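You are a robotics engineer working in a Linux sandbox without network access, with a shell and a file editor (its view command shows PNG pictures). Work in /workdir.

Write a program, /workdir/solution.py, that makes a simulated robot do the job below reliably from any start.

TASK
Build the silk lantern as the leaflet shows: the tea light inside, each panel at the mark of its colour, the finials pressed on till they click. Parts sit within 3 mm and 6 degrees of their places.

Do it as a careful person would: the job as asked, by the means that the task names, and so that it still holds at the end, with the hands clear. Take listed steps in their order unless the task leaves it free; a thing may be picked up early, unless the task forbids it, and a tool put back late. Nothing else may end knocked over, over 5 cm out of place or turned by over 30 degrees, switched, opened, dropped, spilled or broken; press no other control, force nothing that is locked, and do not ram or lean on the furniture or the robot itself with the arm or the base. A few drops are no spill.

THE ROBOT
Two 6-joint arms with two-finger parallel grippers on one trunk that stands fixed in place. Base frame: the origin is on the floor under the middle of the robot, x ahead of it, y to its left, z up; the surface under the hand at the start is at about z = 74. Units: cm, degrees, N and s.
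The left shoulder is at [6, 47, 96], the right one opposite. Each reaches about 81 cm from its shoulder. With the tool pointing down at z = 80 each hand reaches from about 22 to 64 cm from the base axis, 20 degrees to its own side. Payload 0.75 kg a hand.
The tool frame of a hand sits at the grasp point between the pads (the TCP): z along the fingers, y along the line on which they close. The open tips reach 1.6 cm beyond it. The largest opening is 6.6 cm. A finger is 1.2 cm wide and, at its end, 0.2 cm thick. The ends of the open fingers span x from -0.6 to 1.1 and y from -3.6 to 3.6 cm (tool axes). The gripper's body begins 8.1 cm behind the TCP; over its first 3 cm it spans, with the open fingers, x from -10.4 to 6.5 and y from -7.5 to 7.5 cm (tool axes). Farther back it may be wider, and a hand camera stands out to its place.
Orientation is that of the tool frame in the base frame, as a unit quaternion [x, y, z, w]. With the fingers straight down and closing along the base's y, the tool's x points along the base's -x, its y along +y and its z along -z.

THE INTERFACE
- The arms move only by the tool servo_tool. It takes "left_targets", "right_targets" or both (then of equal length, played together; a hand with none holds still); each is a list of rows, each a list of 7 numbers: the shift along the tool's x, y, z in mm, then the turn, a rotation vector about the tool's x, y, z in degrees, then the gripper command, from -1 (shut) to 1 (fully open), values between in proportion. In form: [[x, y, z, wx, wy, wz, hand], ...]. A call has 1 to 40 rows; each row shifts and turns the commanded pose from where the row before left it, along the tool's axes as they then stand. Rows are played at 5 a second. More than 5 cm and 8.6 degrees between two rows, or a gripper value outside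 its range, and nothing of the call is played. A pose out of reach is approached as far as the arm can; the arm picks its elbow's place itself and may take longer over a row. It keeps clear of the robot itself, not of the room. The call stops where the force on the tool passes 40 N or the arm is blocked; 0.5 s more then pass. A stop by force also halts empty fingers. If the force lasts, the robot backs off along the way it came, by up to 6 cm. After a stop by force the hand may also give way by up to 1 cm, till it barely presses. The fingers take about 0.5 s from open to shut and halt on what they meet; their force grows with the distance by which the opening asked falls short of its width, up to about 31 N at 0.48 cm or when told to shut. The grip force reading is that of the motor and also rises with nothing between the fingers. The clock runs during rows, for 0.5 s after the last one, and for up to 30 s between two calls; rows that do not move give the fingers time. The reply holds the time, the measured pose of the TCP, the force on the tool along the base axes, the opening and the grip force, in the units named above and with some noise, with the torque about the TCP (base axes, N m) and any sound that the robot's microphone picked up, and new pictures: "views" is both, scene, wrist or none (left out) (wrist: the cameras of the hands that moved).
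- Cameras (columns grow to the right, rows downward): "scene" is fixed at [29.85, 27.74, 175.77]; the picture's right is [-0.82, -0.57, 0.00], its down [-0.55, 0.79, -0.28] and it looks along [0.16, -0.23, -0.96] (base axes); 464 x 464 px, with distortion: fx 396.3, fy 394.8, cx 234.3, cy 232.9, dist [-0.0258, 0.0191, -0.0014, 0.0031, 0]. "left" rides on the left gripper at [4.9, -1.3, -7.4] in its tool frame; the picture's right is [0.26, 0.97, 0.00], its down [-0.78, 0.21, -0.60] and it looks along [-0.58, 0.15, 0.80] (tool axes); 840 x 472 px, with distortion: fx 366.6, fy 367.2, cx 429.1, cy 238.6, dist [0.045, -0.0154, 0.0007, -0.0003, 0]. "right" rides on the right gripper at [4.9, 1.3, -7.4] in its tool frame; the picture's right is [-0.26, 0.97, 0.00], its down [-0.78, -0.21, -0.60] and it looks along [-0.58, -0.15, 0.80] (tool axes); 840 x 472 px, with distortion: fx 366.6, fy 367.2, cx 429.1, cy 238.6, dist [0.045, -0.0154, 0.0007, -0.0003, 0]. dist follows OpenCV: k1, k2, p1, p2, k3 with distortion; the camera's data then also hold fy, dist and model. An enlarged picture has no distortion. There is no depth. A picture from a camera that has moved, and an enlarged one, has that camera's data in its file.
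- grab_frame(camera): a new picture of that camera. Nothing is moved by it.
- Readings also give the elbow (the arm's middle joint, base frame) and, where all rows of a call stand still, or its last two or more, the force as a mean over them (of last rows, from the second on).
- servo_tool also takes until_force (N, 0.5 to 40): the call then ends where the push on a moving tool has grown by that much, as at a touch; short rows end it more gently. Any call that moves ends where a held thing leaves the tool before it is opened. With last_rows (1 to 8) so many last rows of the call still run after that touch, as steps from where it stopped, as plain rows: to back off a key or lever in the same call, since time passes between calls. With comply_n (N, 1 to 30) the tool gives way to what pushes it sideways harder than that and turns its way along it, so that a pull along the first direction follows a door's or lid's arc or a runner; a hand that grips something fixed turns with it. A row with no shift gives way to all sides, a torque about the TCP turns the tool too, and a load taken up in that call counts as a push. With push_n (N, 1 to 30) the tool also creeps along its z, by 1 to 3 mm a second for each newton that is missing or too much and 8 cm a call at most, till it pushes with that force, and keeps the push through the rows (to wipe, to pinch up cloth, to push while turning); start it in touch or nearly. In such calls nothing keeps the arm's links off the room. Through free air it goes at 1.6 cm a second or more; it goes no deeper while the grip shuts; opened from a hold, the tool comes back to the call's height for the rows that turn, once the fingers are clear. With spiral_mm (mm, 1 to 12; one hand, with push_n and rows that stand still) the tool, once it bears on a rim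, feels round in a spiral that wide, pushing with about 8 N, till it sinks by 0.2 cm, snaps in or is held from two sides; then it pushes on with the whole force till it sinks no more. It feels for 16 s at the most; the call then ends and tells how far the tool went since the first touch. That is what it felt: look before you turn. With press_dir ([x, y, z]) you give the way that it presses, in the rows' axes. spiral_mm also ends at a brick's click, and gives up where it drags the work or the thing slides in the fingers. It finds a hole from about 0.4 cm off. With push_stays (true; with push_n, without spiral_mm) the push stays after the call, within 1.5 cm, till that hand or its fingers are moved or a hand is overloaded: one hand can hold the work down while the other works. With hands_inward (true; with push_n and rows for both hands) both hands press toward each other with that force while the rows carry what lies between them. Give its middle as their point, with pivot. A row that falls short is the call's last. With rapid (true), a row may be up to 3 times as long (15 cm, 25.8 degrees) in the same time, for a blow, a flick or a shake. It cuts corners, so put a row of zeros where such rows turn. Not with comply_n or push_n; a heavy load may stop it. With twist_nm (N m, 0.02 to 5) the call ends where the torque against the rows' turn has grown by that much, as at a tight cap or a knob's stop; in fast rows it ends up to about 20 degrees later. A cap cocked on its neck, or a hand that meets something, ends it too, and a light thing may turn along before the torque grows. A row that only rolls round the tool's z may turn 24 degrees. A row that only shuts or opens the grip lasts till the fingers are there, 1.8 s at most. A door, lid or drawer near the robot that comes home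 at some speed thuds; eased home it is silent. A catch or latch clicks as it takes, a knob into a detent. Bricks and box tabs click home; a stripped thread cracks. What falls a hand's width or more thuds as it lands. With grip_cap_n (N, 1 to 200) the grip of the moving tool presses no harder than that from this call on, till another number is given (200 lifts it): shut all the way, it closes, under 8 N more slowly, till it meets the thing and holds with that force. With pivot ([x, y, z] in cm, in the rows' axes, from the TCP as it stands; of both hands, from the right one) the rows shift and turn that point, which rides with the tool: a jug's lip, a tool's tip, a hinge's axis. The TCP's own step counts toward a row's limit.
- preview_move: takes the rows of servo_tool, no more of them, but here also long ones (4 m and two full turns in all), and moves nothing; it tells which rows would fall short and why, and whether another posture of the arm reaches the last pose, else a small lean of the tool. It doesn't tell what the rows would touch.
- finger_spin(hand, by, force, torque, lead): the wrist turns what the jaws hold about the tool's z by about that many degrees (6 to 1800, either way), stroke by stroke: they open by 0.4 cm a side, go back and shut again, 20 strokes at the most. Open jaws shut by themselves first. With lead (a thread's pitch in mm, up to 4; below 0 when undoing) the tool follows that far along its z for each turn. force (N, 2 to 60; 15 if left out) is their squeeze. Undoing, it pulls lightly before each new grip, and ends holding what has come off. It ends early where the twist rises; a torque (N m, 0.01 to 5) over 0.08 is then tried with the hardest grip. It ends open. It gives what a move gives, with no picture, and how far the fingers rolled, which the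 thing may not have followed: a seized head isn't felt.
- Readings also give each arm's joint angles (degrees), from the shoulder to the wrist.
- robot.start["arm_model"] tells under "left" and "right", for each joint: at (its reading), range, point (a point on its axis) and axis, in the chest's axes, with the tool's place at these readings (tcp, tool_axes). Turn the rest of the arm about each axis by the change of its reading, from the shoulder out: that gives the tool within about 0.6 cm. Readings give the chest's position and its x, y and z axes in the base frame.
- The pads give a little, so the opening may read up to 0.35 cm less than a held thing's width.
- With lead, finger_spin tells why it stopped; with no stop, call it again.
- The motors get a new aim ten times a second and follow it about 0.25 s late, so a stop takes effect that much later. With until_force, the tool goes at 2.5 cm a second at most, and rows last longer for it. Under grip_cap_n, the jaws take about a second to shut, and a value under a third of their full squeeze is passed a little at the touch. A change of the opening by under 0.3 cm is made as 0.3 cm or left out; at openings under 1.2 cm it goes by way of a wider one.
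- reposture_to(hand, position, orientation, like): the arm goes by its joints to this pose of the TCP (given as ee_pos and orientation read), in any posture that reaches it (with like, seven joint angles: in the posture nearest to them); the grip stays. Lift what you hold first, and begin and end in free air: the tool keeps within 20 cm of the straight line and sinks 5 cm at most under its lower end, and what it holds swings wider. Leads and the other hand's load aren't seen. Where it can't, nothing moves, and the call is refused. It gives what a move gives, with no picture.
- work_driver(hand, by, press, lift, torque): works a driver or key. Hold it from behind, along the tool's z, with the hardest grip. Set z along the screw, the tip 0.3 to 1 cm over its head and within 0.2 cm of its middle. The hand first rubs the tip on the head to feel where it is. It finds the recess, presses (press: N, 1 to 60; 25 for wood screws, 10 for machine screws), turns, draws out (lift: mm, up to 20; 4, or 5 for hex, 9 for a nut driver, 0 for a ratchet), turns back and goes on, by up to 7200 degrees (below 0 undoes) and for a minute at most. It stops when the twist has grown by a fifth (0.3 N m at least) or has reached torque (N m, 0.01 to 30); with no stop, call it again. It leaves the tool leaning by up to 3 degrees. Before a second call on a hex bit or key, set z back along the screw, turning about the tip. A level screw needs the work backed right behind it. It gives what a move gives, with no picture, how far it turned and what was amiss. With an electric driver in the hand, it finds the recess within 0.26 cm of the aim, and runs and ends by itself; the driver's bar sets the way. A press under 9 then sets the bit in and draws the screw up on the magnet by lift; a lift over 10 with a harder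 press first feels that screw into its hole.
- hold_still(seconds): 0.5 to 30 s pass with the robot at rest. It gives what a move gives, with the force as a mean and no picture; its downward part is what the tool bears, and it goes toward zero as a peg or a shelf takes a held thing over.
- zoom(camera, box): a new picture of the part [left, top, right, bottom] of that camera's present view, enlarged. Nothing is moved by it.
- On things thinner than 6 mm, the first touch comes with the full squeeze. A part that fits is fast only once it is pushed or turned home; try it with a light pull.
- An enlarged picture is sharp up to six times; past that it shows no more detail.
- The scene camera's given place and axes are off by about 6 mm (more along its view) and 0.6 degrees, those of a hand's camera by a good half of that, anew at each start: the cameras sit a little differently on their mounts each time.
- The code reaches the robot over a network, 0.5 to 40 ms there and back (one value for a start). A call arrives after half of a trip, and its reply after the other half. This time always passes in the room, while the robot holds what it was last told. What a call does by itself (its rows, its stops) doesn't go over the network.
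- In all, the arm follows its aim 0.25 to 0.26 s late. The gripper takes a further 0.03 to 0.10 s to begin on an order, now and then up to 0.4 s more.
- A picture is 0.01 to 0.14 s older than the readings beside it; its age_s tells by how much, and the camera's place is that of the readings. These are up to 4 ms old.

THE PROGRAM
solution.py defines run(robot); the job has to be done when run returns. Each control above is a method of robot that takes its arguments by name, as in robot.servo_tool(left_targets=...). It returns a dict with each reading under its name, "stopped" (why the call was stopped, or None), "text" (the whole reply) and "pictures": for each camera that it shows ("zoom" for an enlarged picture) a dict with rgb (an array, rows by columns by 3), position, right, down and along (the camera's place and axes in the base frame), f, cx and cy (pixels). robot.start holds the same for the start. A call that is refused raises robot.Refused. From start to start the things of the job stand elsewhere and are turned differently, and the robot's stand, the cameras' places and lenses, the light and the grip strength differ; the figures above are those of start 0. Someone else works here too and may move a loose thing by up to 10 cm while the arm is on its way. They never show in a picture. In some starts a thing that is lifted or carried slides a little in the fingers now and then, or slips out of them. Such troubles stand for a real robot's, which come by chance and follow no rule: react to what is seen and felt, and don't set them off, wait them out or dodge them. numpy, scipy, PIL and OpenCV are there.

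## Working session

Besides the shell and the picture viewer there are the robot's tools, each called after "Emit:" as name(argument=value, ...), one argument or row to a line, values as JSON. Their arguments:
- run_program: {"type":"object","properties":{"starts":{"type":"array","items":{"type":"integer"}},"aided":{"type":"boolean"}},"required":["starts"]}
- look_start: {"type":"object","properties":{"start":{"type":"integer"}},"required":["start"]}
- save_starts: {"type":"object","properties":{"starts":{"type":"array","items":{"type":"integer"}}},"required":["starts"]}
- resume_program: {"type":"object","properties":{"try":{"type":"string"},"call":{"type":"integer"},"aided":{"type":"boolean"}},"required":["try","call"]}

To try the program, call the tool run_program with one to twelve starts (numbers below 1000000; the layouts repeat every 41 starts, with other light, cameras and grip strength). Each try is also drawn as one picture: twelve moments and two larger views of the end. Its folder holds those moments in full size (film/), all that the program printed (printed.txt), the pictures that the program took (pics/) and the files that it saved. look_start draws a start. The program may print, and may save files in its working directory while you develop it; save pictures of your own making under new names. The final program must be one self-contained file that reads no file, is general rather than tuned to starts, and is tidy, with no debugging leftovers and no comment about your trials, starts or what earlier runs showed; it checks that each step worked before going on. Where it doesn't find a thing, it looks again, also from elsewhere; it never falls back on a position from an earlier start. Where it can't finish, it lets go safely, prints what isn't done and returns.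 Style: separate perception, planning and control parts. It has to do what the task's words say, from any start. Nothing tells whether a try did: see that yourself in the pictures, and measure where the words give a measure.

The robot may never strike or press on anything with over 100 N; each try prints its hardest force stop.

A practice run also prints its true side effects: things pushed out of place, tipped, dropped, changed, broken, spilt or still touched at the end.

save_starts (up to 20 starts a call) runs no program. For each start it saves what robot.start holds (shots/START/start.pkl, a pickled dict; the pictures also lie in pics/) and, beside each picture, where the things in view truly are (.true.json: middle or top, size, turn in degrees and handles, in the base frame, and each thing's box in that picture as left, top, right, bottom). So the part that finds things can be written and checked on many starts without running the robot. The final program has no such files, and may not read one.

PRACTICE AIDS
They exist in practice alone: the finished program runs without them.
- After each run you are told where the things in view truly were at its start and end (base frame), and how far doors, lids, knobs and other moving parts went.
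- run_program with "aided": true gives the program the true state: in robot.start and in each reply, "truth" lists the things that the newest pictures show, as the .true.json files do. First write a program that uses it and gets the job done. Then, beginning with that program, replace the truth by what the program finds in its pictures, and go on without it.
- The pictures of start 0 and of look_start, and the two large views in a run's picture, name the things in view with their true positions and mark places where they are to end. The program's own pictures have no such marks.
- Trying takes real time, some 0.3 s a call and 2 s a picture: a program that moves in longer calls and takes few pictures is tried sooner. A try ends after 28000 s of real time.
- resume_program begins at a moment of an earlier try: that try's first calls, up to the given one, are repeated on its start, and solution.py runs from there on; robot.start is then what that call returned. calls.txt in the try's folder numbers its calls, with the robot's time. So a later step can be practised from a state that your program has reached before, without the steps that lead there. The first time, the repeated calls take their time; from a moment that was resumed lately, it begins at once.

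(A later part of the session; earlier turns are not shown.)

Emit:
run_program(
  starts=[0,3,4,5],
  aided=true,
)

```text
start 0: the program crashed; ended at 0 s after 0 calls; force stops 0; side effects: none; picture: runs/023_start0/film.png
truly, at the start (base frame, cm): lantern base middle [47.6, -0.8, 80.3], turned -178.0 degrees; grooved post middle [50.7, -18.0, 79.5], turned -92.0 degrees; grooved post middle [57.2, -18.2, 79.5], turned -92.0 degrees; grooved post middle [50.5, -24.0, 79.5], turned -92.0 degrees; grooved post middle [57.0, -24.2, 79.5], turned -92.0 degrees; battery tea light middle [30.7, 17.6, 76.4], turned 99.0 degrees; red silk panel middle [45.8, 25.4, 79.3], turned -89.0 degrees; blue silk panel middle [56.8, 25.6, 79.3], turned -89.0 degrees; black silk panel middle [51.3, 25.5, 79.3], turned -89.0 degrees; yellow silk panel middle [40.3, 25.3, 79.3], turned -89.0 degrees; lantern top frame middle [39.1, -25.1, 76.4], turned -92.0 degrees; gold finial middle [52.0, -28.4, 75.8], turned 79.0 degrees; gold finial middle [56.6, -29.9, 75.8], turned 88.0 degrees; gold finial middle [52.6, -35.8, 75.8], turned -164.0 degrees; gold finial middle [60.7, -35.8, 74.9], turned -90.0 degrees; post board middle [45.9, -25.3, 75.2], turned -92.0 degrees
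truly, at the end (base frame, cm): lantern base middle [47.6, -0.8, 80.3], turned -178.0 degrees; grooved post middle [50.7, -18.0, 79.5], turned -92.0 degrees; grooved post middle [57.2, -18.2, 79.5], turned -92.0 degrees; grooved post middle [50.5, -24.0, 79.5], turned -92.0 degrees; grooved post middle [57.0, -24.2, 79.5], turned -92.0 degrees; battery tea light middle [30.7, 17.6, 76.4], turned 99.0 degrees; red silk panel middle [45.8, 25.4, 79.3], turned -89.0 degrees; blue silk panel middle [56.8, 25.6, 79.3], turned -89.0 degrees; black silk panel middle [51.3, 25.5, 79.3], turned -89.0 degrees; yellow silk panel middle [40.3, 25.3, 79.3], turned -89.0 degrees; lantern top frame middle [39.1, -25.1, 76.4], turned -92.0 degrees; gold finial middle [52.0, -28.4, 75.8], turned 79.0 degrees; gold finial middle [56.6, -29.9, 75.8], turned 88.0 degrees; gold finial middle [52.6, -35.8, 75.8], turned -164.0 degrees; gold finial middle [60.7, -35.8, 74.9], turned -90.0 degrees; post board middle [45.9, -25.3, 75.2], turned -92.0 degrees
Traceback (most recent call last):
  File "solution.py", line 2255, in run
    r=REC[0]=Recorder(robot);hooks()
             ~~~~~~~~^^^^^^^
  File "solution.py", line 2184, in __init__
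    s.r=robot; s.Refused=robot.Refused; s.start=robot.start; s.log=[]; s.keep('start',{},robot.start); s.t0=time.time(); s.inside=0; s.first=0; s.npic=0
                                                                       ~~~~~~^^^^^^^^^^^^^^^^^^^^^^^^
  File "solution.py", line 2187, in keep
    d['pictures']={c:{**{k:v for k,v in p.items() if k!='rgb'},'file':os.path.abspath('raw_%04d_%s.png'%(s.first+len(s.log),c))} for c,p in rep.get('pictures',{}).items()}
                                                                                                         ~~~~~~~^~~~~~~~~~~
TypeError: unsupported operand type(s) for +: 'function' and 'int'

start 3: the program crashed; ended at 0 s after 0 calls; force stops 0; side effects: none; picture: runs/023_start3/film.png
truly, at the start (base frame, cm): lantern base middle [33.4, 12.6, 80.3], turned 87.0 degrees; grooved post middle [44.5, -8.0, 79.5], turned -90.0 degrees; grooved post middle [51.0, -8.0, 79.5], turned -90.0 degrees; grooved post middle [44.5, -14.0, 79.5], turned -90.0 degrees; grooved post middle [51.0, -14.0, 79.5], turned -90.0 degrees; battery tea light middle [29.8, 25.3, 76.7], turned 8.0 degrees; red silk panel middle [41.8, 33.2, 79.3], turned -82.0 degrees; blue silk panel middle [52.7, 34.6, 79.3], turned -82.0 degrees; black silk panel middle [47.2, 33.9, 79.3], turned -82.0 degrees; yellow silk panel middle [36.3, 32.4, 79.3], turned -82.0 degrees; lantern top frame middle [33.2, -15.5, 76.4], turned -90.0 degrees; gold finial middle [45.8, -17.8, 75.8], turned -111.0 degrees; gold finial middle [50.8, -19.7, 75.8], turned 90.0 degrees; gold finial middle [46.1, -23.6, 75.8], turned -103.0 degrees; gold finial middle [50.0, -28.0, 75.0], turned 157.0 degrees; panel board middle [41.9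, 33.2, 75.3], turned -82.0 degrees
truly, at the end (base frame, cm): lantern base middle [33.4, 12.6, 80.3], turned 87.0 degrees; grooved post middle [44.5, -8.0, 79.5], turned -90.0 degrees; grooved post middle [51.0, -8.0, 79.5], turned -90.0 degrees; grooved post middle [44.5, -14.0, 79.5], turned -90.0 degrees; grooved post middle [51.0, -14.0, 79.5], turned -90.0 degrees; battery tea light middle [29.8, 25.3, 76.7], turned 8.0 degrees; red silk panel middle [41.8, 33.2, 79.3], turned -82.0 degrees; blue silk panel middle [52.7, 34.6, 79.3], turned -82.0 degrees; black silk panel middle [47.2, 33.9, 79.3], turned -82.0 degrees; yellow silk panel middle [36.3, 32.4, 79.3], turned -82.0 degrees; lantern top frame middle [33.2, -15.5, 76.4], turned -90.0 degrees; gold finial middle [45.8, -17.8, 75.8], turned -111.0 degrees; gold finial middle [50.8, -19.7, 75.8], turned 90.0 degrees; gold finial middle [46.1, -23.6, 75.8], turned -103.0 degrees; gold finial middle [50.0, -28.0, 75.0], turned 157.0 degrees; panel board middle [41.9, 33.2, 75.3], turned -82.0 degrees
Traceback (most recent call last):
  File "solution.py", line 2255, in run
    r=REC[0]=Recorder(robot);hooks()
             ~~~~~~~~^^^^^^^
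  File "solution.py", line 2184, in __init__
    s.r=robot; s.Refused=robot.Refused; s.start=robot.start; s.log=[]; s.keep('start',{},robot.start); s.t0=time.time(); s.inside=0; s.first=0; s.npic=0
                                                                       ~~~~~~^^^^^^^^^^^^^^^^^^^^^^^^
  File "solution.py", line 2187, in keep
    d['pictures']={c:{**{k:v for k,v in p.items() if k!='rgb'},'file':os.path.abspath('raw_%04d_%s.png'%(s.first+len(s.log),c))} for c,p in rep.get('pictures',{}).items()}
                                                                                                         ~~~~~~~^~~~~~~~~~~
TypeError: unsupported operand type(s) for +: 'function' and 'int'

start 4: the program crashed; ended at 0 s after 0 calls; force stops 0; side effects: none; picture: runs/023_start4/film.png
truly, at the start (base frame, cm): lantern base middle [50.4, -2.0, 80.3], turned 92.0 degrees; grooved post middle [48.2, -23.8, 79.5], turned -92.0 degrees; grooved post middle [54.7, -24.0, 79.5], turned -92.0 degrees; grooved post middle [48.1, -29.8, 79.5], turned -92.0 degrees; grooved post middle [54.6, -30.0, 79.5], turned -92.0 degrees; battery tea light middle [35.0, 16.5, 76.7], turned -141.0 degrees; red silk panel middle [46.2, 20.1, 79.3], turned -100.0 degrees; blue silk panel middle [57.1, 18.3, 79.3], turned -100.0 degrees; black silk panel middle [51.7, 19.2, 79.3], turned -100.0 degrees; yellow silk panel middle [40.8, 21.0, 79.3], turned -100.0 degrees; lantern top frame middle [36.7, -31.0, 76.4], turned -92.0 degrees; gold finial middle [48.4, -35.5, 75.8], turned 88.0 degrees; gold finial middle [54.2, -35.7, 75.8], turned 88.0 degrees; gold finial middle [48.2, -40.5, 75.8], turned 88.0 degrees; gold finial middle [54.9, -42.4,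 75.8], turned 32.0 degrees; panel board middle [46.4, 20.1, 75.3], turned -100.0 degrees
truly, at the end (base frame, cm): lantern base middle [50.4, -2.0, 80.3], turned 92.0 degrees; grooved post middle [48.2, -23.8, 79.5], turned -92.0 degrees; grooved post middle [54.7, -24.0, 79.5], turned -92.0 degrees; grooved post middle [48.1, -29.8, 79.5], turned -92.0 degrees; grooved post middle [54.6, -30.0, 79.5], turned -92.0 degrees; battery tea light middle [35.0, 16.5, 76.7], turned -141.0 degrees; red silk panel middle [46.2, 20.1, 79.3], turned -100.0 degrees; blue silk panel middle [57.1, 18.3, 79.3], turned -100.0 degrees; black silk panel middle [51.7, 19.2, 79.3], turned -100.0 degrees; yellow silk panel middle [40.8, 21.0, 79.3], turned -100.0 degrees; lantern top frame middle [36.7, -31.0, 76.4], turned -92.0 degrees; gold finial middle [48.4, -35.5, 75.8], turned 88.0 degrees; gold finial middle [54.2, -35.7, 75.8], turned 88.0 degrees; gold finial middle [48.2, -40.5, 75.8], turned 88.0 degrees; gold finial middle [54.9, -42.4, 75.8], turned 32.0 degrees; panel board middle [46.4, 20.1, 75.3], turned -100.0 degrees
Traceback (most recent call last):
  File "solution.py", line 2255, in run
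    r=REC[0]=Recorder(robot);hooks()
             ~~~~~~~~^^^^^^^
  File "solution.py", line 2184, in __init__
    s.r=robot; s.Refused=robot.Refused; s.start=robot.start; s.log=[]; s.keep('start',{},robot.start); s.t0=time.time(); s.inside=0; s.first=0; s.npic=0
                                                                       ~~~~~~^^^^^^^^^^^^^^^^^^^^^^^^
  File "solution.py", line 2187, in keep
    d['pictures']={c:{**{k:v for k,v in p.items() if k!='rgb'},'file':os.path.abspath('raw_%04d_%s.png'%(s.first+len(s.log),c))} for c,p in rep.get('pictures',{}).items()}
                                                                                                         ~~~~~~~^~~~~~~~~~~
TypeError: unsupported operand type(s) for +: 'function' and 'int'

start 5: the program crashed; ended at 0 s after 0 calls; force stops 0; side effects: none; picture: runs/023_start5/film.png
truly, at the start (base frame, cm): lantern base middle [44.1, 13.0, 80.3], turned 78.0 degrees; grooved post middle [46.3, -3.1, 79.5], turned -89.0 degrees; grooved post middle [52.7, -2.9, 79.5], turned -89.0 degrees; grooved post middle [46.4, -9.1, 79.5], turned -89.0 degrees; grooved post middle [52.9, -8.9, 79.5], turned -89.0 degrees; battery tea light middle [30.8, 24.5, 76.4], turned 82.0 degrees; red silk panel middle [40.3, 32.8, 79.3], turned -92.0 degrees; blue silk panel middle [51.3, 32.5, 79.3], turned -92.0 degrees; black silk panel middle [45.8, 32.7, 79.3], turned -92.0 degrees; yellow silk panel middle [34.8, 33.0, 79.3], turned -92.0 degrees; lantern top frame middle [35.1, -10.9, 76.4], turned -89.0 degrees; gold finial middle [45.8, -13.7, 75.8], turned -118.0 degrees; gold finial middle [50.4, -13.0, 75.8], turned -43.0 degrees; gold finial middle [47.2, -19.8, 75.8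], turned 91.0 degrees; gold finial middle [49.8, -28.0, 75.0], turned -123.0 degrees; post board middle [41.9, -10.7, 75.2], turned -89.0 degrees
truly, at the end (base frame, cm): lantern base middle [44.1, 13.0, 80.3], turned 78.0 degrees; grooved post middle [46.3, -3.1, 79.5], turned -89.0 degrees; grooved post middle [52.7, -2.9, 79.5], turned -89.0 degrees; grooved post middle [46.4, -9.1, 79.5], turned -89.0 degrees; grooved post middle [52.9, -8.9, 79.5], turned -89.0 degrees; battery tea light middle [30.8, 24.5, 76.4], turned 82.0 degrees; red silk panel middle [40.3, 32.8, 79.3], turned -92.0 degrees; blue silk panel middle [51.3, 32.5, 79.3], turned -92.0 degrees; black silk panel middle [45.8, 32.7, 79.3], turned -92.0 degrees; yellow silk panel middle [34.8, 33.0, 79.3], turned -92.0 degrees; lantern top frame middle [35.1, -10.9, 76.4], turned -89.0 degrees; gold finial middle [45.8, -13.7, 75.8], turned -118.0 degrees; gold finial middle [50.4, -13.0, 75.8], turned -43.0 degrees; gold finial middle [47.2, -19.8, 75.8], turned 91.0 degrees; gold finial middle [49.8, -28.0, 75.0], turned -123.0 degrees; post board middle [41.9, -10.7, 75.2], turned -89.0 degrees
Traceback (most recent call last):
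  File "solution.py", line 2255, in run
    r=REC[0]=Recorder(robot);hooks()
             ~~~~~~~~^^^^^^^
  File "solution.py", line 2184, in __init__
    s.r=robot; s.Refused=robot.Refused; s.start=robot.start; s.log=[]; s.keep('start',{},robot.start); s.t0=time.time(); s.inside=0; s.first=0; s.npic=0
                                                                       ~~~~~~^^^^^^^^^^^^^^^^^^^^^^^^
  File "solution.py", line 2187, in keep
    d['pictures']={c:{**{k:v for k,v in p.items() if k!='rgb'},'file':os.path.abspath('raw_%04d_%s.png'%(s.first+len(s.log),c))} for c,p in rep.get('pictures',{}).items()}
                                                                                                         ~~~~~~~^~~~~~~~~~~
TypeError: unsupported operand type(s) for +: 'function' and 'int'
```

```bash
cd /workdir && cat dev/mk.sh && cat dev/rec.py && wc -l src/*.py
```

```text
#!/bin/bash
# builds a development solution.py
cd /workdir
cat src/*.py dev/rec.py > solution.py
cat >> solution.py <<EOT

def run(robot):
    r=REC[0]=Recorder(robot);hooks()
    try:
        b=Builder(r);b.build();b.finish()
    except Exception:traceback.print_exc(file=open('notes.txt','a'));print('EXC')
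    finally:r.save()
EOT
python -c "import solution"

import pickle, time, os, io, traceback
class Recorder:
    """Development wrapper: logs every call with its pictures."""
    def __init__(s,robot):
        s.r=robot; s.Refused=robot.Refused; s.start=robot.start; s.log=[]; s.keep('start',{},robot.start); s.t0=time.time(); s.inside=0; s.first=0; s.npic=0
    def keep(s,name,kw,rep):
        d={k:v for k,v in rep.items() if k!='pictures'}
        d['pictures']={c:{**{k:v for k,v in p.items() if k!='rgb'},'file':os.path.abspath('raw_%04d_%s.png'%(s.first+len(s.log),c))} for c,p in rep.get('pictures',{}).items()}
        for c,p in rep.get('pictures',{}).items():cv2.imwrite(d['pictures'][c]['file'],p['rgb'][:,:,::-1],[cv2.IMWRITE_PNG_COMPRESSION,1])
        s.log.append((name,kw,d)); s.last=d
    def __getattr__(s,name):
        def call(**kw):
            t=time.time(); rep=getattr(s.r,name)(**kw); rep['real']=time.time()-t; s.inside+=rep['real']; s.keep(name,kw,rep); s.npic+=len(rep.get('pictures',{}))
            if rep.get('stopped'):say('STOPPED',rep['stopped'])
            extra=[l for l in rep['text'].split('\n') if not l.startswith(('t:','left','right','chest','stopped'))]
            if extra:say('TEXT',*extra)
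            return rep
        return call
    def count(s):return s.first+len(s.log)-1
    def save(s):
        pickle.dump(s.log,open('log.pkl','wb')); print('calls',s.count(),'pictures',s.npic,'t',s.last.get('t'),'real %.0f s, in calls %.0f s'%(time.time()-s.t0,s.inside))
REC=[None]
def say(*w):
    r=REC[0]
    with open('notes.txt','a') as f:print('%d t%s'%(r.count(),r.last.get('t')) if r else '',*[np.array2string(x,precision=2,suppress_small=True,max_line_width=200).replace('\n','') if isinstance(x,np.ndarray) else round(float(x),2) if isinstance(x,float) else x for x in w],file=f)
class Saver(pickle.Pickler):
    def persistent_id(s,o):
        if isinstance(o,Recorder):return ('robot',)
        if isinstance(o,type) and globals().get(o.__name__) is o and o is not Rotation:return ('class',o.__name__)
    def reducer_override(s,o):
        if type(o).__name__=='View':
            d={k:v for k,v in vars(o).items() if k not in('linear','distances')};d['distances']=None
            return copyreg.__newobj__,(type(o),),d
        return NotImplemented
import copyreg
class Loader(pickle.Unpickler):
    def persistent_load(s,p):return REC[0] if p[0]=='robot' else globals()[p[1]]
def checkpoint(b,tag):
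    n=REC[0].count();say('CHECKPOINT',tag)
    with open('state_%d.pkl'%n,'wb') as f:Saver(f).dump(b)
def restore(path):
    b=Loader(open(path,'rb')).load()
    for v in [*b.views,*b.eyes.lenses.values()]:v.linear=(65535*(np.arange(256)/255)**2.2).astype(np.uint16)[v.rgb]
    for v in b.eyes.lenses.values():
        if not hasattr(v,'reference'):v.reference=(cv2.transform(v.log_rgb(),FEATURES)-v.colour)[0,0].astype(np.float32)
    if REC[0]:REC[0].first=int(path.split('_')[-1][:-4])
    return b
def overlay(eyes,view,thing,fitter,fit):
    if not getattr(eyes,'tracing',0):return
    sc=eyes.scene;cam=view.limb.camera
    if not hasattr(view,'canvas'):view.canvas=view.rgb[:,:,::-1].copy();view.number=REC[0].count()
    if fit:
        fitter.refine(fit.pose,fit.pose,np.eye(6)*1e-10)
        for p,h in zip(*fitter.debug[:2]):cv2.circle(view.canvas,tuple(np.round(p*16).astype(int).tolist()),12,(0,255,0) if h>.4 else (0,0,255),-1,cv2.LINE_AA,4)
        e=step_between(thing.pose(),cam.pose()@fit.pose)
        say('  fit',thing.name,'m %.2f seen %.0f like %.2f sur %.0f'%(fit.matched,fit.seen,fitter.likeness(fit.pose[None],True)[0][0],sc.surprise(cam,thing,fit)),np.r_[e[:3]*10,e[3:]/DEG].round(1))
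    else:say('  fit',thing.name,'none')
    cv2.imwrite('fit_%04d.jpg'%view.number,view.canvas)
def hooks():
    Arm.note=lambda s,*w:say(*w);Builder.note=lambda s,*w:checkpoint(s,'') if w[0]=='CHECKPOINT' else say(*w);Eyes.note=overlay;track=Eyes.track
    def traced(s,*a,**k):
        s.tracing=1
        try:return track(s,*a,**k)
        finally:s.tracing=0
    Eyes.track=traced
    play=Arm.play
    def played(s,commands,**o):
        c,j=s.command,s.limb.joints;r=play(s,commands,**o)
        if 0:say('  J',len(commands),'cmd',(s.command-c)/DEG,'got',(s.limb.joints-j)/DEG,'lag',(s.command-s.limb.joints)/DEG)
        return r
    Arm.play=played
def truth_of(name):
    return [t for t in REC[0].last.get('truth',[]) if name in t['name']]
   161 src/a_geometry.py
   281 src/b_shapes.py
   297 src/c_perception.py
   236 src/d_scene.py
   260 src/e_eyes.py
   369 src/f_planning.py
   174 src/g_control.py
   400 src/h_task.py
  2178 total
```

```bash
cd /workdir && cat src/h_task.py
```

```text
# =============================================================================
# Task
# =============================================================================

class Builder:
    """Does the job. What is to be done next always follows from what is known of the scene."""

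    def __init__(self, robot):
        self.scene = Scene(robot.start)
        self.eyes = Eyes(self.scene)
        self.planner = Planner(self.scene, self.eyes)
        self.arms = {limb: Arm(robot, self.scene, limb) for limb in self.scene.limbs.values()}
        self.views, self.parked, self.sited = [], set(), None
        for limb, arm in self.arms.items():
            self.eyes.view(limb, robot.start["pictures"][limb.name])
        for arm in self.arms.values():
            arm.synchronise()

    def note(self, *words):
        pass

    # ---- Moving and looking ---------------------------------------------------------------------

    def other(self, limb):
        return next(each for each in self.arms if each is not limb)

    def apart(self, limb, goal):
        """Whether the other hand is well off to its own side of a pose."""
        return (goal - self.other(limb).tool.pose())[1, 3] * limb.kinematics.side > 22

    def go(self, limb, goal, watched=False):
        """Takes a hand to a pose by a clear way, once the other hand is aside."""
        other = self.other(limb)
        if not (watched or self.apart(limb, goal)):
            self.park(other)
        self.parked.discard(limb)
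        self.arms[limb].travel(self.planner.route(limb, goal, limb.gap))

    def park(self, limb):
        if limb not in self.parked:
            aside = pose_of((30, 44 * limb.kinematics.side, 102), DOWN)
            self.arms[limb].travel(self.planner.route(limb, aside, limb.gap))
            self.parked.add(limb)

    def snap(self, limb):
        self.views = [*self.views[-11:], self.eyes.view(limb, self.arms[limb].picture())]
        return self.views[-1]

    def look(self, limbs, *things):
        """Refines the poses of things from new pictures; one that is not there is forgotten."""
        views = [self.snap(limb) for limb in limbs]
        verdicts = [[self.eyes.track(view, thing) for thing in things] for view in views]
        for thing, seen in zip(things, zip(*verdicts)):
            if False in seen and True not in seen:
                if self.scene.holder(thing):
                    thing.loosen(3 * thing.slack)
                    raise Trouble(f"the {thing.name} has moved in the fingers")
                thing.forget()
                self.views = views
                raise Trouble(f"the {thing.name} is not where it was")

    def free_limbs(self):
        return [limb for limb in self.arms if not self.scene.held(limb)]

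    def look_at(self, limb, points, weights):
        """Takes a picture of the weighted points from a new side, and tells how well each was seen."""
        tool = self.planner.viewpoint(limb, points, weights, self.views)[0]
        self.arms[limb].grip(Gripper.OPEN)
        self.go(limb, tool)
        self.snap(limb)
        return self.planner.sight(limb, tool[None], points)[0]

    def search(self, things, rounds):
        """Looks around until all of these things are found, or for so many rounds."""
        points = table_grid(2., TABLE + 3).reshape(-1, 3)
        prior = np.exp(-((points[:, 0] - 46) / 22) ** 4 - ((points[:, 1] + 2) / 44) ** 4)
        unseen, hunches = np.ones(len(points)), []
        for attempt in range(rounds):
            missing = [thing for thing in things if not thing.known]
            if not missing:
                break
            interest = prior * (1 - .9 * self.eyes.bare_table()[::4, ::4].ravel())
            for hunch in hunches:
                interest += 10 * np.exp(-(norm((points - hunch)[:, :2], axis=1) / 2.5) ** 2) / np.sqrt(unseen + .01)
            for place in [thing.last_seen for thing in missing if thing.last_seen is not None]:
                interest += 10 * np.exp(-(norm((points - place)[:, :2], axis=1) / (8 + 3 * attempt)) ** 2)
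            limbs = sorted(self.free_limbs(), key=lambda limb: limb in self.parked)
            for limb in limbs:
                own = interest / (1 + np.exp(-(points[:, 1] * limb.kinematics.side + 6) / 4))
                if len(limbs) == 1 or own @ unseen > .3 * interest @ unseen:
                    for _ in range(4 if len(missing) > 8 else 2):
                        unseen *= 1 - .65 * self.look_at(limb, points, own * unseen)
            hunches = []
            for shape in dict.fromkeys(thing.shape for thing in missing):
                hunches += self.eyes.find([thing for thing in missing if thing.shape is shape], self.views)
            self.note("search", attempt, [thing.name for thing in things if not thing.known], np.round(hunches))

    # ---- Taking and letting go ------------------------------------------------------------------

    def close_in(self, thing, leg):
        """Brings the open fingers around a thing, looking at it on the way, and shuts them."""
        limb, arm, handling = leg.limb, self.arms[leg.limb], HANDLING[thing.kind]
        hold = leg.variant @ leg.grasp
        planned = thing.pose() @ hold
        arm.grip(handling.opening)
        self.go(limb, backed(planned, HOVER))
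        try:
            for rise in (2., .7):
                self.look([limb], thing)
                drift = step_between(planned, thing.pose() @ hold)
                self.note("drift", drift[:3].round(2), (drift[3:] / DEG).round(1))
                if norm(drift[:3]) > 1.2 or norm(drift[3:]) > 12 * DEG:
                    raise Trouble(f"the {thing.name} lies otherwise than it seemed")
                if not arm.glide(limb.above(thing.pose() @ hold, rise), carry_on=rise < 1):
                    raise Trouble("the hand met something")
            arm.reach(thing.pose() @ hold)
            arm.grip(0)
            self.note("gap", limb.gap)
            if not -.5 < limb.gap - handling.width < .35:
                thing.loosen(thing.slack)
                raise Trouble(f"the fingers missed the {thing.name}")
        except Trouble:
            arm.grip(handling.opening)
            arm.glide(backed(planned, HOVER))
            raise

    def let_go(self, limb, opening):
        arm = self.arms[limb]
        arm.grip(opening)
        arm.glide(backed(limb.tool.pose(), HOVER), speed=6)
        self.views = []

    def take(self, thing, leg):
        """Lifts a part clear of where it lies. The fingers square it up as they shut."""
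        limb, lift = leg.limb, self.planner.lift(thing)
        self.close_in(thing, leg)
        local = inverse(limb.tool.pose()) @ thing.pose() @ leg.variant
        pads = pose_of((Gripper.PAD_MIDDLE, 0, Gripper.TIP - .7))
        squared = inverse(leg.grasp)
        error = step_between(pads, local @ inverse(squared) @ pads)
        self.note("held", np.r_[error[:3] * 10, error[3:] / DEG].round(1))
        local = nudged(pads, error * (1, 0, 1, 0, 1, 0)) @ inverse(pads) @ squared
        offset = (local - pads)[:3, 3]
        thing.put(limb.tool, local, doubt((.1, .03, .1), (1, 2, 1), offset), doubt((.3, .03, .4), (2, 8, 2), offset))
        self.views = []
        self.arms[limb].glide(raised(limb.tool.pose(), lift + .5), speed=3)
        self.check_hold(thing, limb)

    def check_hold(self, thing, limb):
        if limb.gap < max(HANDLING[thing.kind].width - .5, .1):
            thing.forget()
            self.views = []
            raise Trouble(f"the {thing.name} has slipped out of the fingers")

    def slide_base(self, leg, shifts):
        base, limb, arm = self.scene.base, leg.limb, self.arms[leg.limb]
        self.close_in(base, leg)
        tool = limb.tool.pose()
        tools = [shifted(tool, shift + EZ * .3) for shift in (shifts[0], *shifts, shifts[-1])]
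        arm.follow(limb.joints_for(np.array([between(a, b, part) for a, b in zip(tools, tools[1:]) for part in (.5, 1)])))
        arm.glide(shifted(tool, shifts[-1]))
        offset = (leg.target - limb.tool.pose())[:3, 3] * (1, 1, 0)
        base.put(None, leg.target, doubt((.5, .5, .02), (.1, .1, 8), offset), base.slack)
        self.let_go(limb, Gripper.OPEN)
        self.look([limb], base)
        self.note("slid", step_between(leg.target, base.pose()))

    def site_base(self):
        """Slides the base to where the arms reach all its sides, unless it stands there already."""
        base = self.scene.base
        if self.sited is None or norm(step_between(self.sited, base.pose()) * (1, 1, 1, 10, 10, 10)) > 2.5:
            for _ in range(3):
                plan = self.planner.sliding()
                if not plan:
                    break
                self.note("slide", plan[0].limb.name, plan[0].target[:2, 3], yaw_of(plan[0].target) / DEG, plan[0].cost)
                self.slide_base(*plan)
            self.sited = base.pose()

    def set_down(self, thing, leg):
        """Stands a held part on the table."""
        limb, arm = leg.limb, self.arms[leg.limb]
        self.go(limb, limb.above(leg.target @ inverse(thing.local), APPROACH + .5))
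        self.check_hold(thing, limb)
        self.look([limb], thing)
        arm.hover(thing, leg.target, APPROACH, .8)
        arm.reach(raised(leg.target, .1) @ inverse(thing.local))
        self.note("down", arm.stroke((thing.pose() - leg.target)[2, 3] + .3))
        pose = thing.pose()
        thing.put(None, flat_pose(*pose[:2, 3], TABLE, yaw_of(pose)), doubt((.2, .2, .1), (.2, .2, 3)),
                  doubt((.4, .4, .1), (.2, .2, 5)))
        self.let_go(limb, HANDLING[thing.kind].opening)

    # ---- Putting in -----------------------------------------------------------------------------

    def neighbours(self, thing, seat):
        """The posts between which a panel goes."""
        return [post for post in self.scene.posts if thing.kind == "panel" and self.scene.is_seated(post)
                and norm((post.local - seat)[:2, 3]) < 6]

    def mouth(self, thing, seat):
        """The pose at which a part first meets the lantern."""
        pose, posts = raised(self.scene.base.pose() @ seat, HANDLING[thing.kind].entry), self.neighbours(thing, seat)
        if len(posts) < 2:
            return pose
        grooves = [carry(inverse(pose) @ post.pose(), [carry(quarter, (.9, 0, POST_HEIGHT * (post.pose()[2, 2] > 0)))
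                                                       for quarter in QUARTERS]) for post in posts]
        a, b = (points[norm(points, axis=1).argmin()] for points in grooves)
        return pose @ flat_pose(*(a + b)[:2] / 2, 0, np.arctan((a - b)[1] / (a - b)[0]))

    def watch(self, thing, limbs, seat):
        """Measures a held part against its seat."""
        self.check_hold(thing, limbs[-1])
        self.look(limbs, self.scene.base, *self.neighbours(thing, seat), thing)

    def jostle(self, thing, seat):
        """After a touch, the lantern and the part in the fingers may lie a little otherwise."""
        self.scene.base.loosen(doubt((.08, .08, 0), (0, 0, .5)))
        for post in self.neighbours(thing, seat):
            post.loosen(doubt(0, (.15, .15, .7)))
        thing.loosen(.05 * thing.slack)

    def post_watch(self, thing, limb, seat):
        """Sets the free hand where its camera sees a part go in, if that is of use and can be done."""
        watcher, mouth = self.other(limb), self.mouth(thing, seat)
        tools = [raised(mouth, height) @ inverse(thing.local) for height in (0, 5, -HANDLING[thing.kind].entry)]
        rim = thing.shape.point[thing.shape.point[:, 2] < 2.5]
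        stand = None if thing.kind == "light" else self.planner.outlook(
            watcher, limb, tools, carry(raised(mouth, 1.), rim[::len(rim) // 20]))
        if stand is None:
            self.park(watcher)
            return []
        self.note("watch", stand[:3, 3], stand[:3, 2])
        if norm(stand - watcher.tool.pose()) > 1e-6:
            self.arms[watcher].grip(Gripper.OPEN)
            self.go(watcher, stand)
        return [watcher]

    def thread(self, thing, limbs, seat):
        """One attempt to start a held part on its rods, in its grooves or in its recess."""
        arm, handling = self.arms[limbs[-1]], HANDLING[thing.kind]
        arm.hover(thing, self.mouth(thing, seat), 1.3)
        self.watch(thing, limbs, seat)
        mouth = self.mouth(thing, seat)
        left = arm.home_in(thing, mouth, handling.play)
        arm.stroke(left + .15)
        arm.stroke(.3)
        error = step_between(mouth, thing.pose())
        self.note("thread", np.r_[error[:3] * 10, error[3:] / DEG].round(1), arm.limb.force)
        self.jostle(thing, seat)
        if error[2] > -.2:
            return False
        depth = min(.9, handling.entry - .1)
        arm.stroke(max(depth + error[2], .05))
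        self.watch(thing, limbs, seat)
        error = step_between(self.mouth(thing, seat), thing.pose())
        self.note("entered", np.r_[error[:3] * 10, error[3:] / DEG].round(1), arm.limb.force)
        return error[2] < -.55 * depth and norm(error[:2]) < .3 and norm(error[3:5]) < 3 * DEG

    def lower(self, thing, limbs, seat):
        """Lowers a started part onto its seat, and tells whether it has got there."""
        arm, goal = self.arms[limbs[-1]], self.scene.base.pose() @ seat
        for _ in range(3):
            height = (thing.pose() - goal)[2, 3]
            if height > 1.5:
                arm.stroke(height - .8, speed=2.5, until_force=25)
            pressed = (thing.pose() - goal)[2, 3] + .25
            pressed -= arm.stroke(min(pressed, 1.5))
            self.jostle(thing, seat)
            self.look(limbs, self.scene.base, thing)
            error = step_between(self.scene.base.pose() @ seat, thing.pose())
            self.note("lowered", np.r_[error[:3] * 10, error[3:] / DEG].round(1), arm.limb.force)
            if error[2] < (.4 if thing.kind == "finial" else .18):
                return True
        return False

    def press(self, thing, limb):
        """Pushes a finial down till it clicks, and eases off again."""
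        arm, pushed = self.arms[limb], 0
        while pushed < 1.5 and not arm.clicked:
            pushed += .2 - arm.stroke(.2)
            self.note("press", thing.pose()[2, 3] - TABLE, pushed, limb.force, arm.clicked)
            if norm(limb.force) > 36:
                break
        arm.stroke(-pushed)

    def put_in(self, thing, limb, seat):
        """Takes a held part to its seat and lets go of it there."""
        arm, handling = self.arms[limb], HANDLING[thing.kind]
        limbs = [*self.post_watch(thing, limb, seat), limb]
        for height in sorted({max(ROD_TOP + 1 - seat[2, 3] - handling.entry, APPROACH + .5), APPROACH + .5}, reverse=True):
            self.go(limb, limb.above(self.mouth(thing, seat) @ inverse(thing.local), height), watched=True)
            self.watch(thing, limbs[-1:] if thing.kind == "light" else limbs, seat)
        for _ in range(8):
            arm.clicked, seated = False, False
            try:
                seated = self.thread(thing, limbs, seat) and self.lower(thing, limbs, seat)
            finally:
                if not seated:
                    depth = (self.mouth(thing, seat) - thing.pose())[2, 3]
                    arm.glide(raised(limb.tool.pose(), depth + APPROACH + .5), speed=3)
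            if seated:
                break
        else:
            raise Trouble(f"the {thing.name} does not go in")
        if thing.kind == "finial":
            self.press(thing, limb)
        self.jostle(thing, seat)
        self.eyes.seat(thing, seat)
        self.let_go(limb, handling.opening)
        self.look(limbs, self.scene.base, thing)
        self.note("RESULT", thing.name, np.array(self.scene.offset(thing, seat)) / (.1, DEG), [(t["centre"], t["yaw"], t["tilt"]) for t in truth_of(thing.name) if norm(t["centre"][:2] - thing.centre()[:2]) < 3][:1])

    # ---- The leaflet ----------------------------------------------------------------------------

    def advance(self, things, seat):
        """Carries one of several like parts to a seat, or to a stop on the way there."""
        scene, plans = self.scene, []
        for thing in [thing for thing in things if thing.parent] or things:
            with suppress(Trouble):
                plans.append((self.planner.carrying(thing, [scene.base.pose() @ seat]), thing))
        if not plans:
            self.sited = None
            raise Trouble(f"no way to bring a {things[0].name} to its place")
        leg, thing = min(plans, key=lambda plan: plan[0].cost)
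        self.note("PLAN", thing.name, thing.centre(), leg.limb.name, "tilt", np.arcsin(leg.grasp[0, 2]) / -DEG, leg.grasp[:3, 3], leg.goal, leg.cost)
        if not scene.holder(thing):
            self.take(thing, leg)
            leg = self.planner.carrying(thing, [scene.base.pose() @ seat])
        if leg.goal is None:
            self.set_down(thing, leg)
        else:
            self.put_in(thing, leg.limb, inverse(scene.base.pose()) @ leg.target)

    def to_do(self):
        """The parts that are not in place, step by step as the leaflet names them."""
        scene = self.scene
        steps = [[scene.light], scene.posts, list(scene.panels.values()), [scene.frame], scene.finials]
        return [loose for step in steps if (loose := [thing for thing in step if not scene.is_seated(thing)])]

    def step(self, things):
        """Does the next bit of a step of the leaflet."""
        scene, kind = self.scene, things[0].kind
        holding = [thing for thing in things if scene.holder(thing)]
        self.search([scene.base] + ([] if holding else things), 4)
        things = [thing for thing in things if thing.known and not scene.is_seated(thing)]
        if not (scene.base.known and things):
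            raise Trouble(f"the {kind if scene.base.known else 'base'} is not to be found")
        if not holding:
            self.site_base()
        if kind != "panel":
            return self.advance(things, max(scene.free_seats(kind), key=lambda seat: (scene.base.pose() @ seat)[:2, 3] @ (1, 1)))
        panel, colours = min(things, key=lambda panel: (not panel.parent, panel.centre()[0])), self.eyes.mark_colours()
        if not colours:
            self.inspect()
            raise Trouble("the colours of the marks are in doubt")
        return self.advance([panel], SEATS[kind][colours.index(panel.name.split()[0])])

    def inspect(self):
        """Looks the lantern over from both sides."""
        scene = self.scene
        points = carry(scene.base.pose(), [seat[:3, 3] for kind in ("panel", "finial") for seat in SEATS[kind]])
        for limb in self.free_limbs():
            self.look_at(limb, points, np.ones(len(points)))
            for thing in (scene.base, *filter(scene.is_seated, scene.things)):
                self.eyes.track(self.views[-1], thing)

    def build(self):
        """Works till all is in place or too much has gone wrong."""
        scene, troubles = self.scene, 0
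        with suppress(Trouble):
            self.search([scene.base, scene.frame, *scene.panels.values(), scene.light, *scene.posts, *scene.finials, *scene.boards], 4)
        for _ in range(70):
            self.note("CHECKPOINT")
            if not self.to_do() or troubles > 8:
                break
            before = sum(map(len, self.to_do()))
            try:
                self.step(self.to_do()[0])
                if not self.to_do():
                    self.inspect()
            except Trouble as trouble:
                print(f"Trouble: {trouble}")
                self.note("TROUBLE", trouble)
                troubles += 1
            if sum(map(len, self.to_do())) < before:
                troubles = 0

    def finish(self):
        """Puts down what is still held, takes the hands away and tells what is not done."""
        for limb in self.arms:
            with suppress(Trouble):
                for thing in self.scene.held(limb):
                    self.set_down(thing, self.planner.carrying(thing, self.planner.stops(thing)))
            with suppress(Trouble):
                self.park(limb)
        left = [thing.name for step in self.to_do() for thing in step]
        print("Not in place: " + ", ".join(left) if left else "The lantern is built.")
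```

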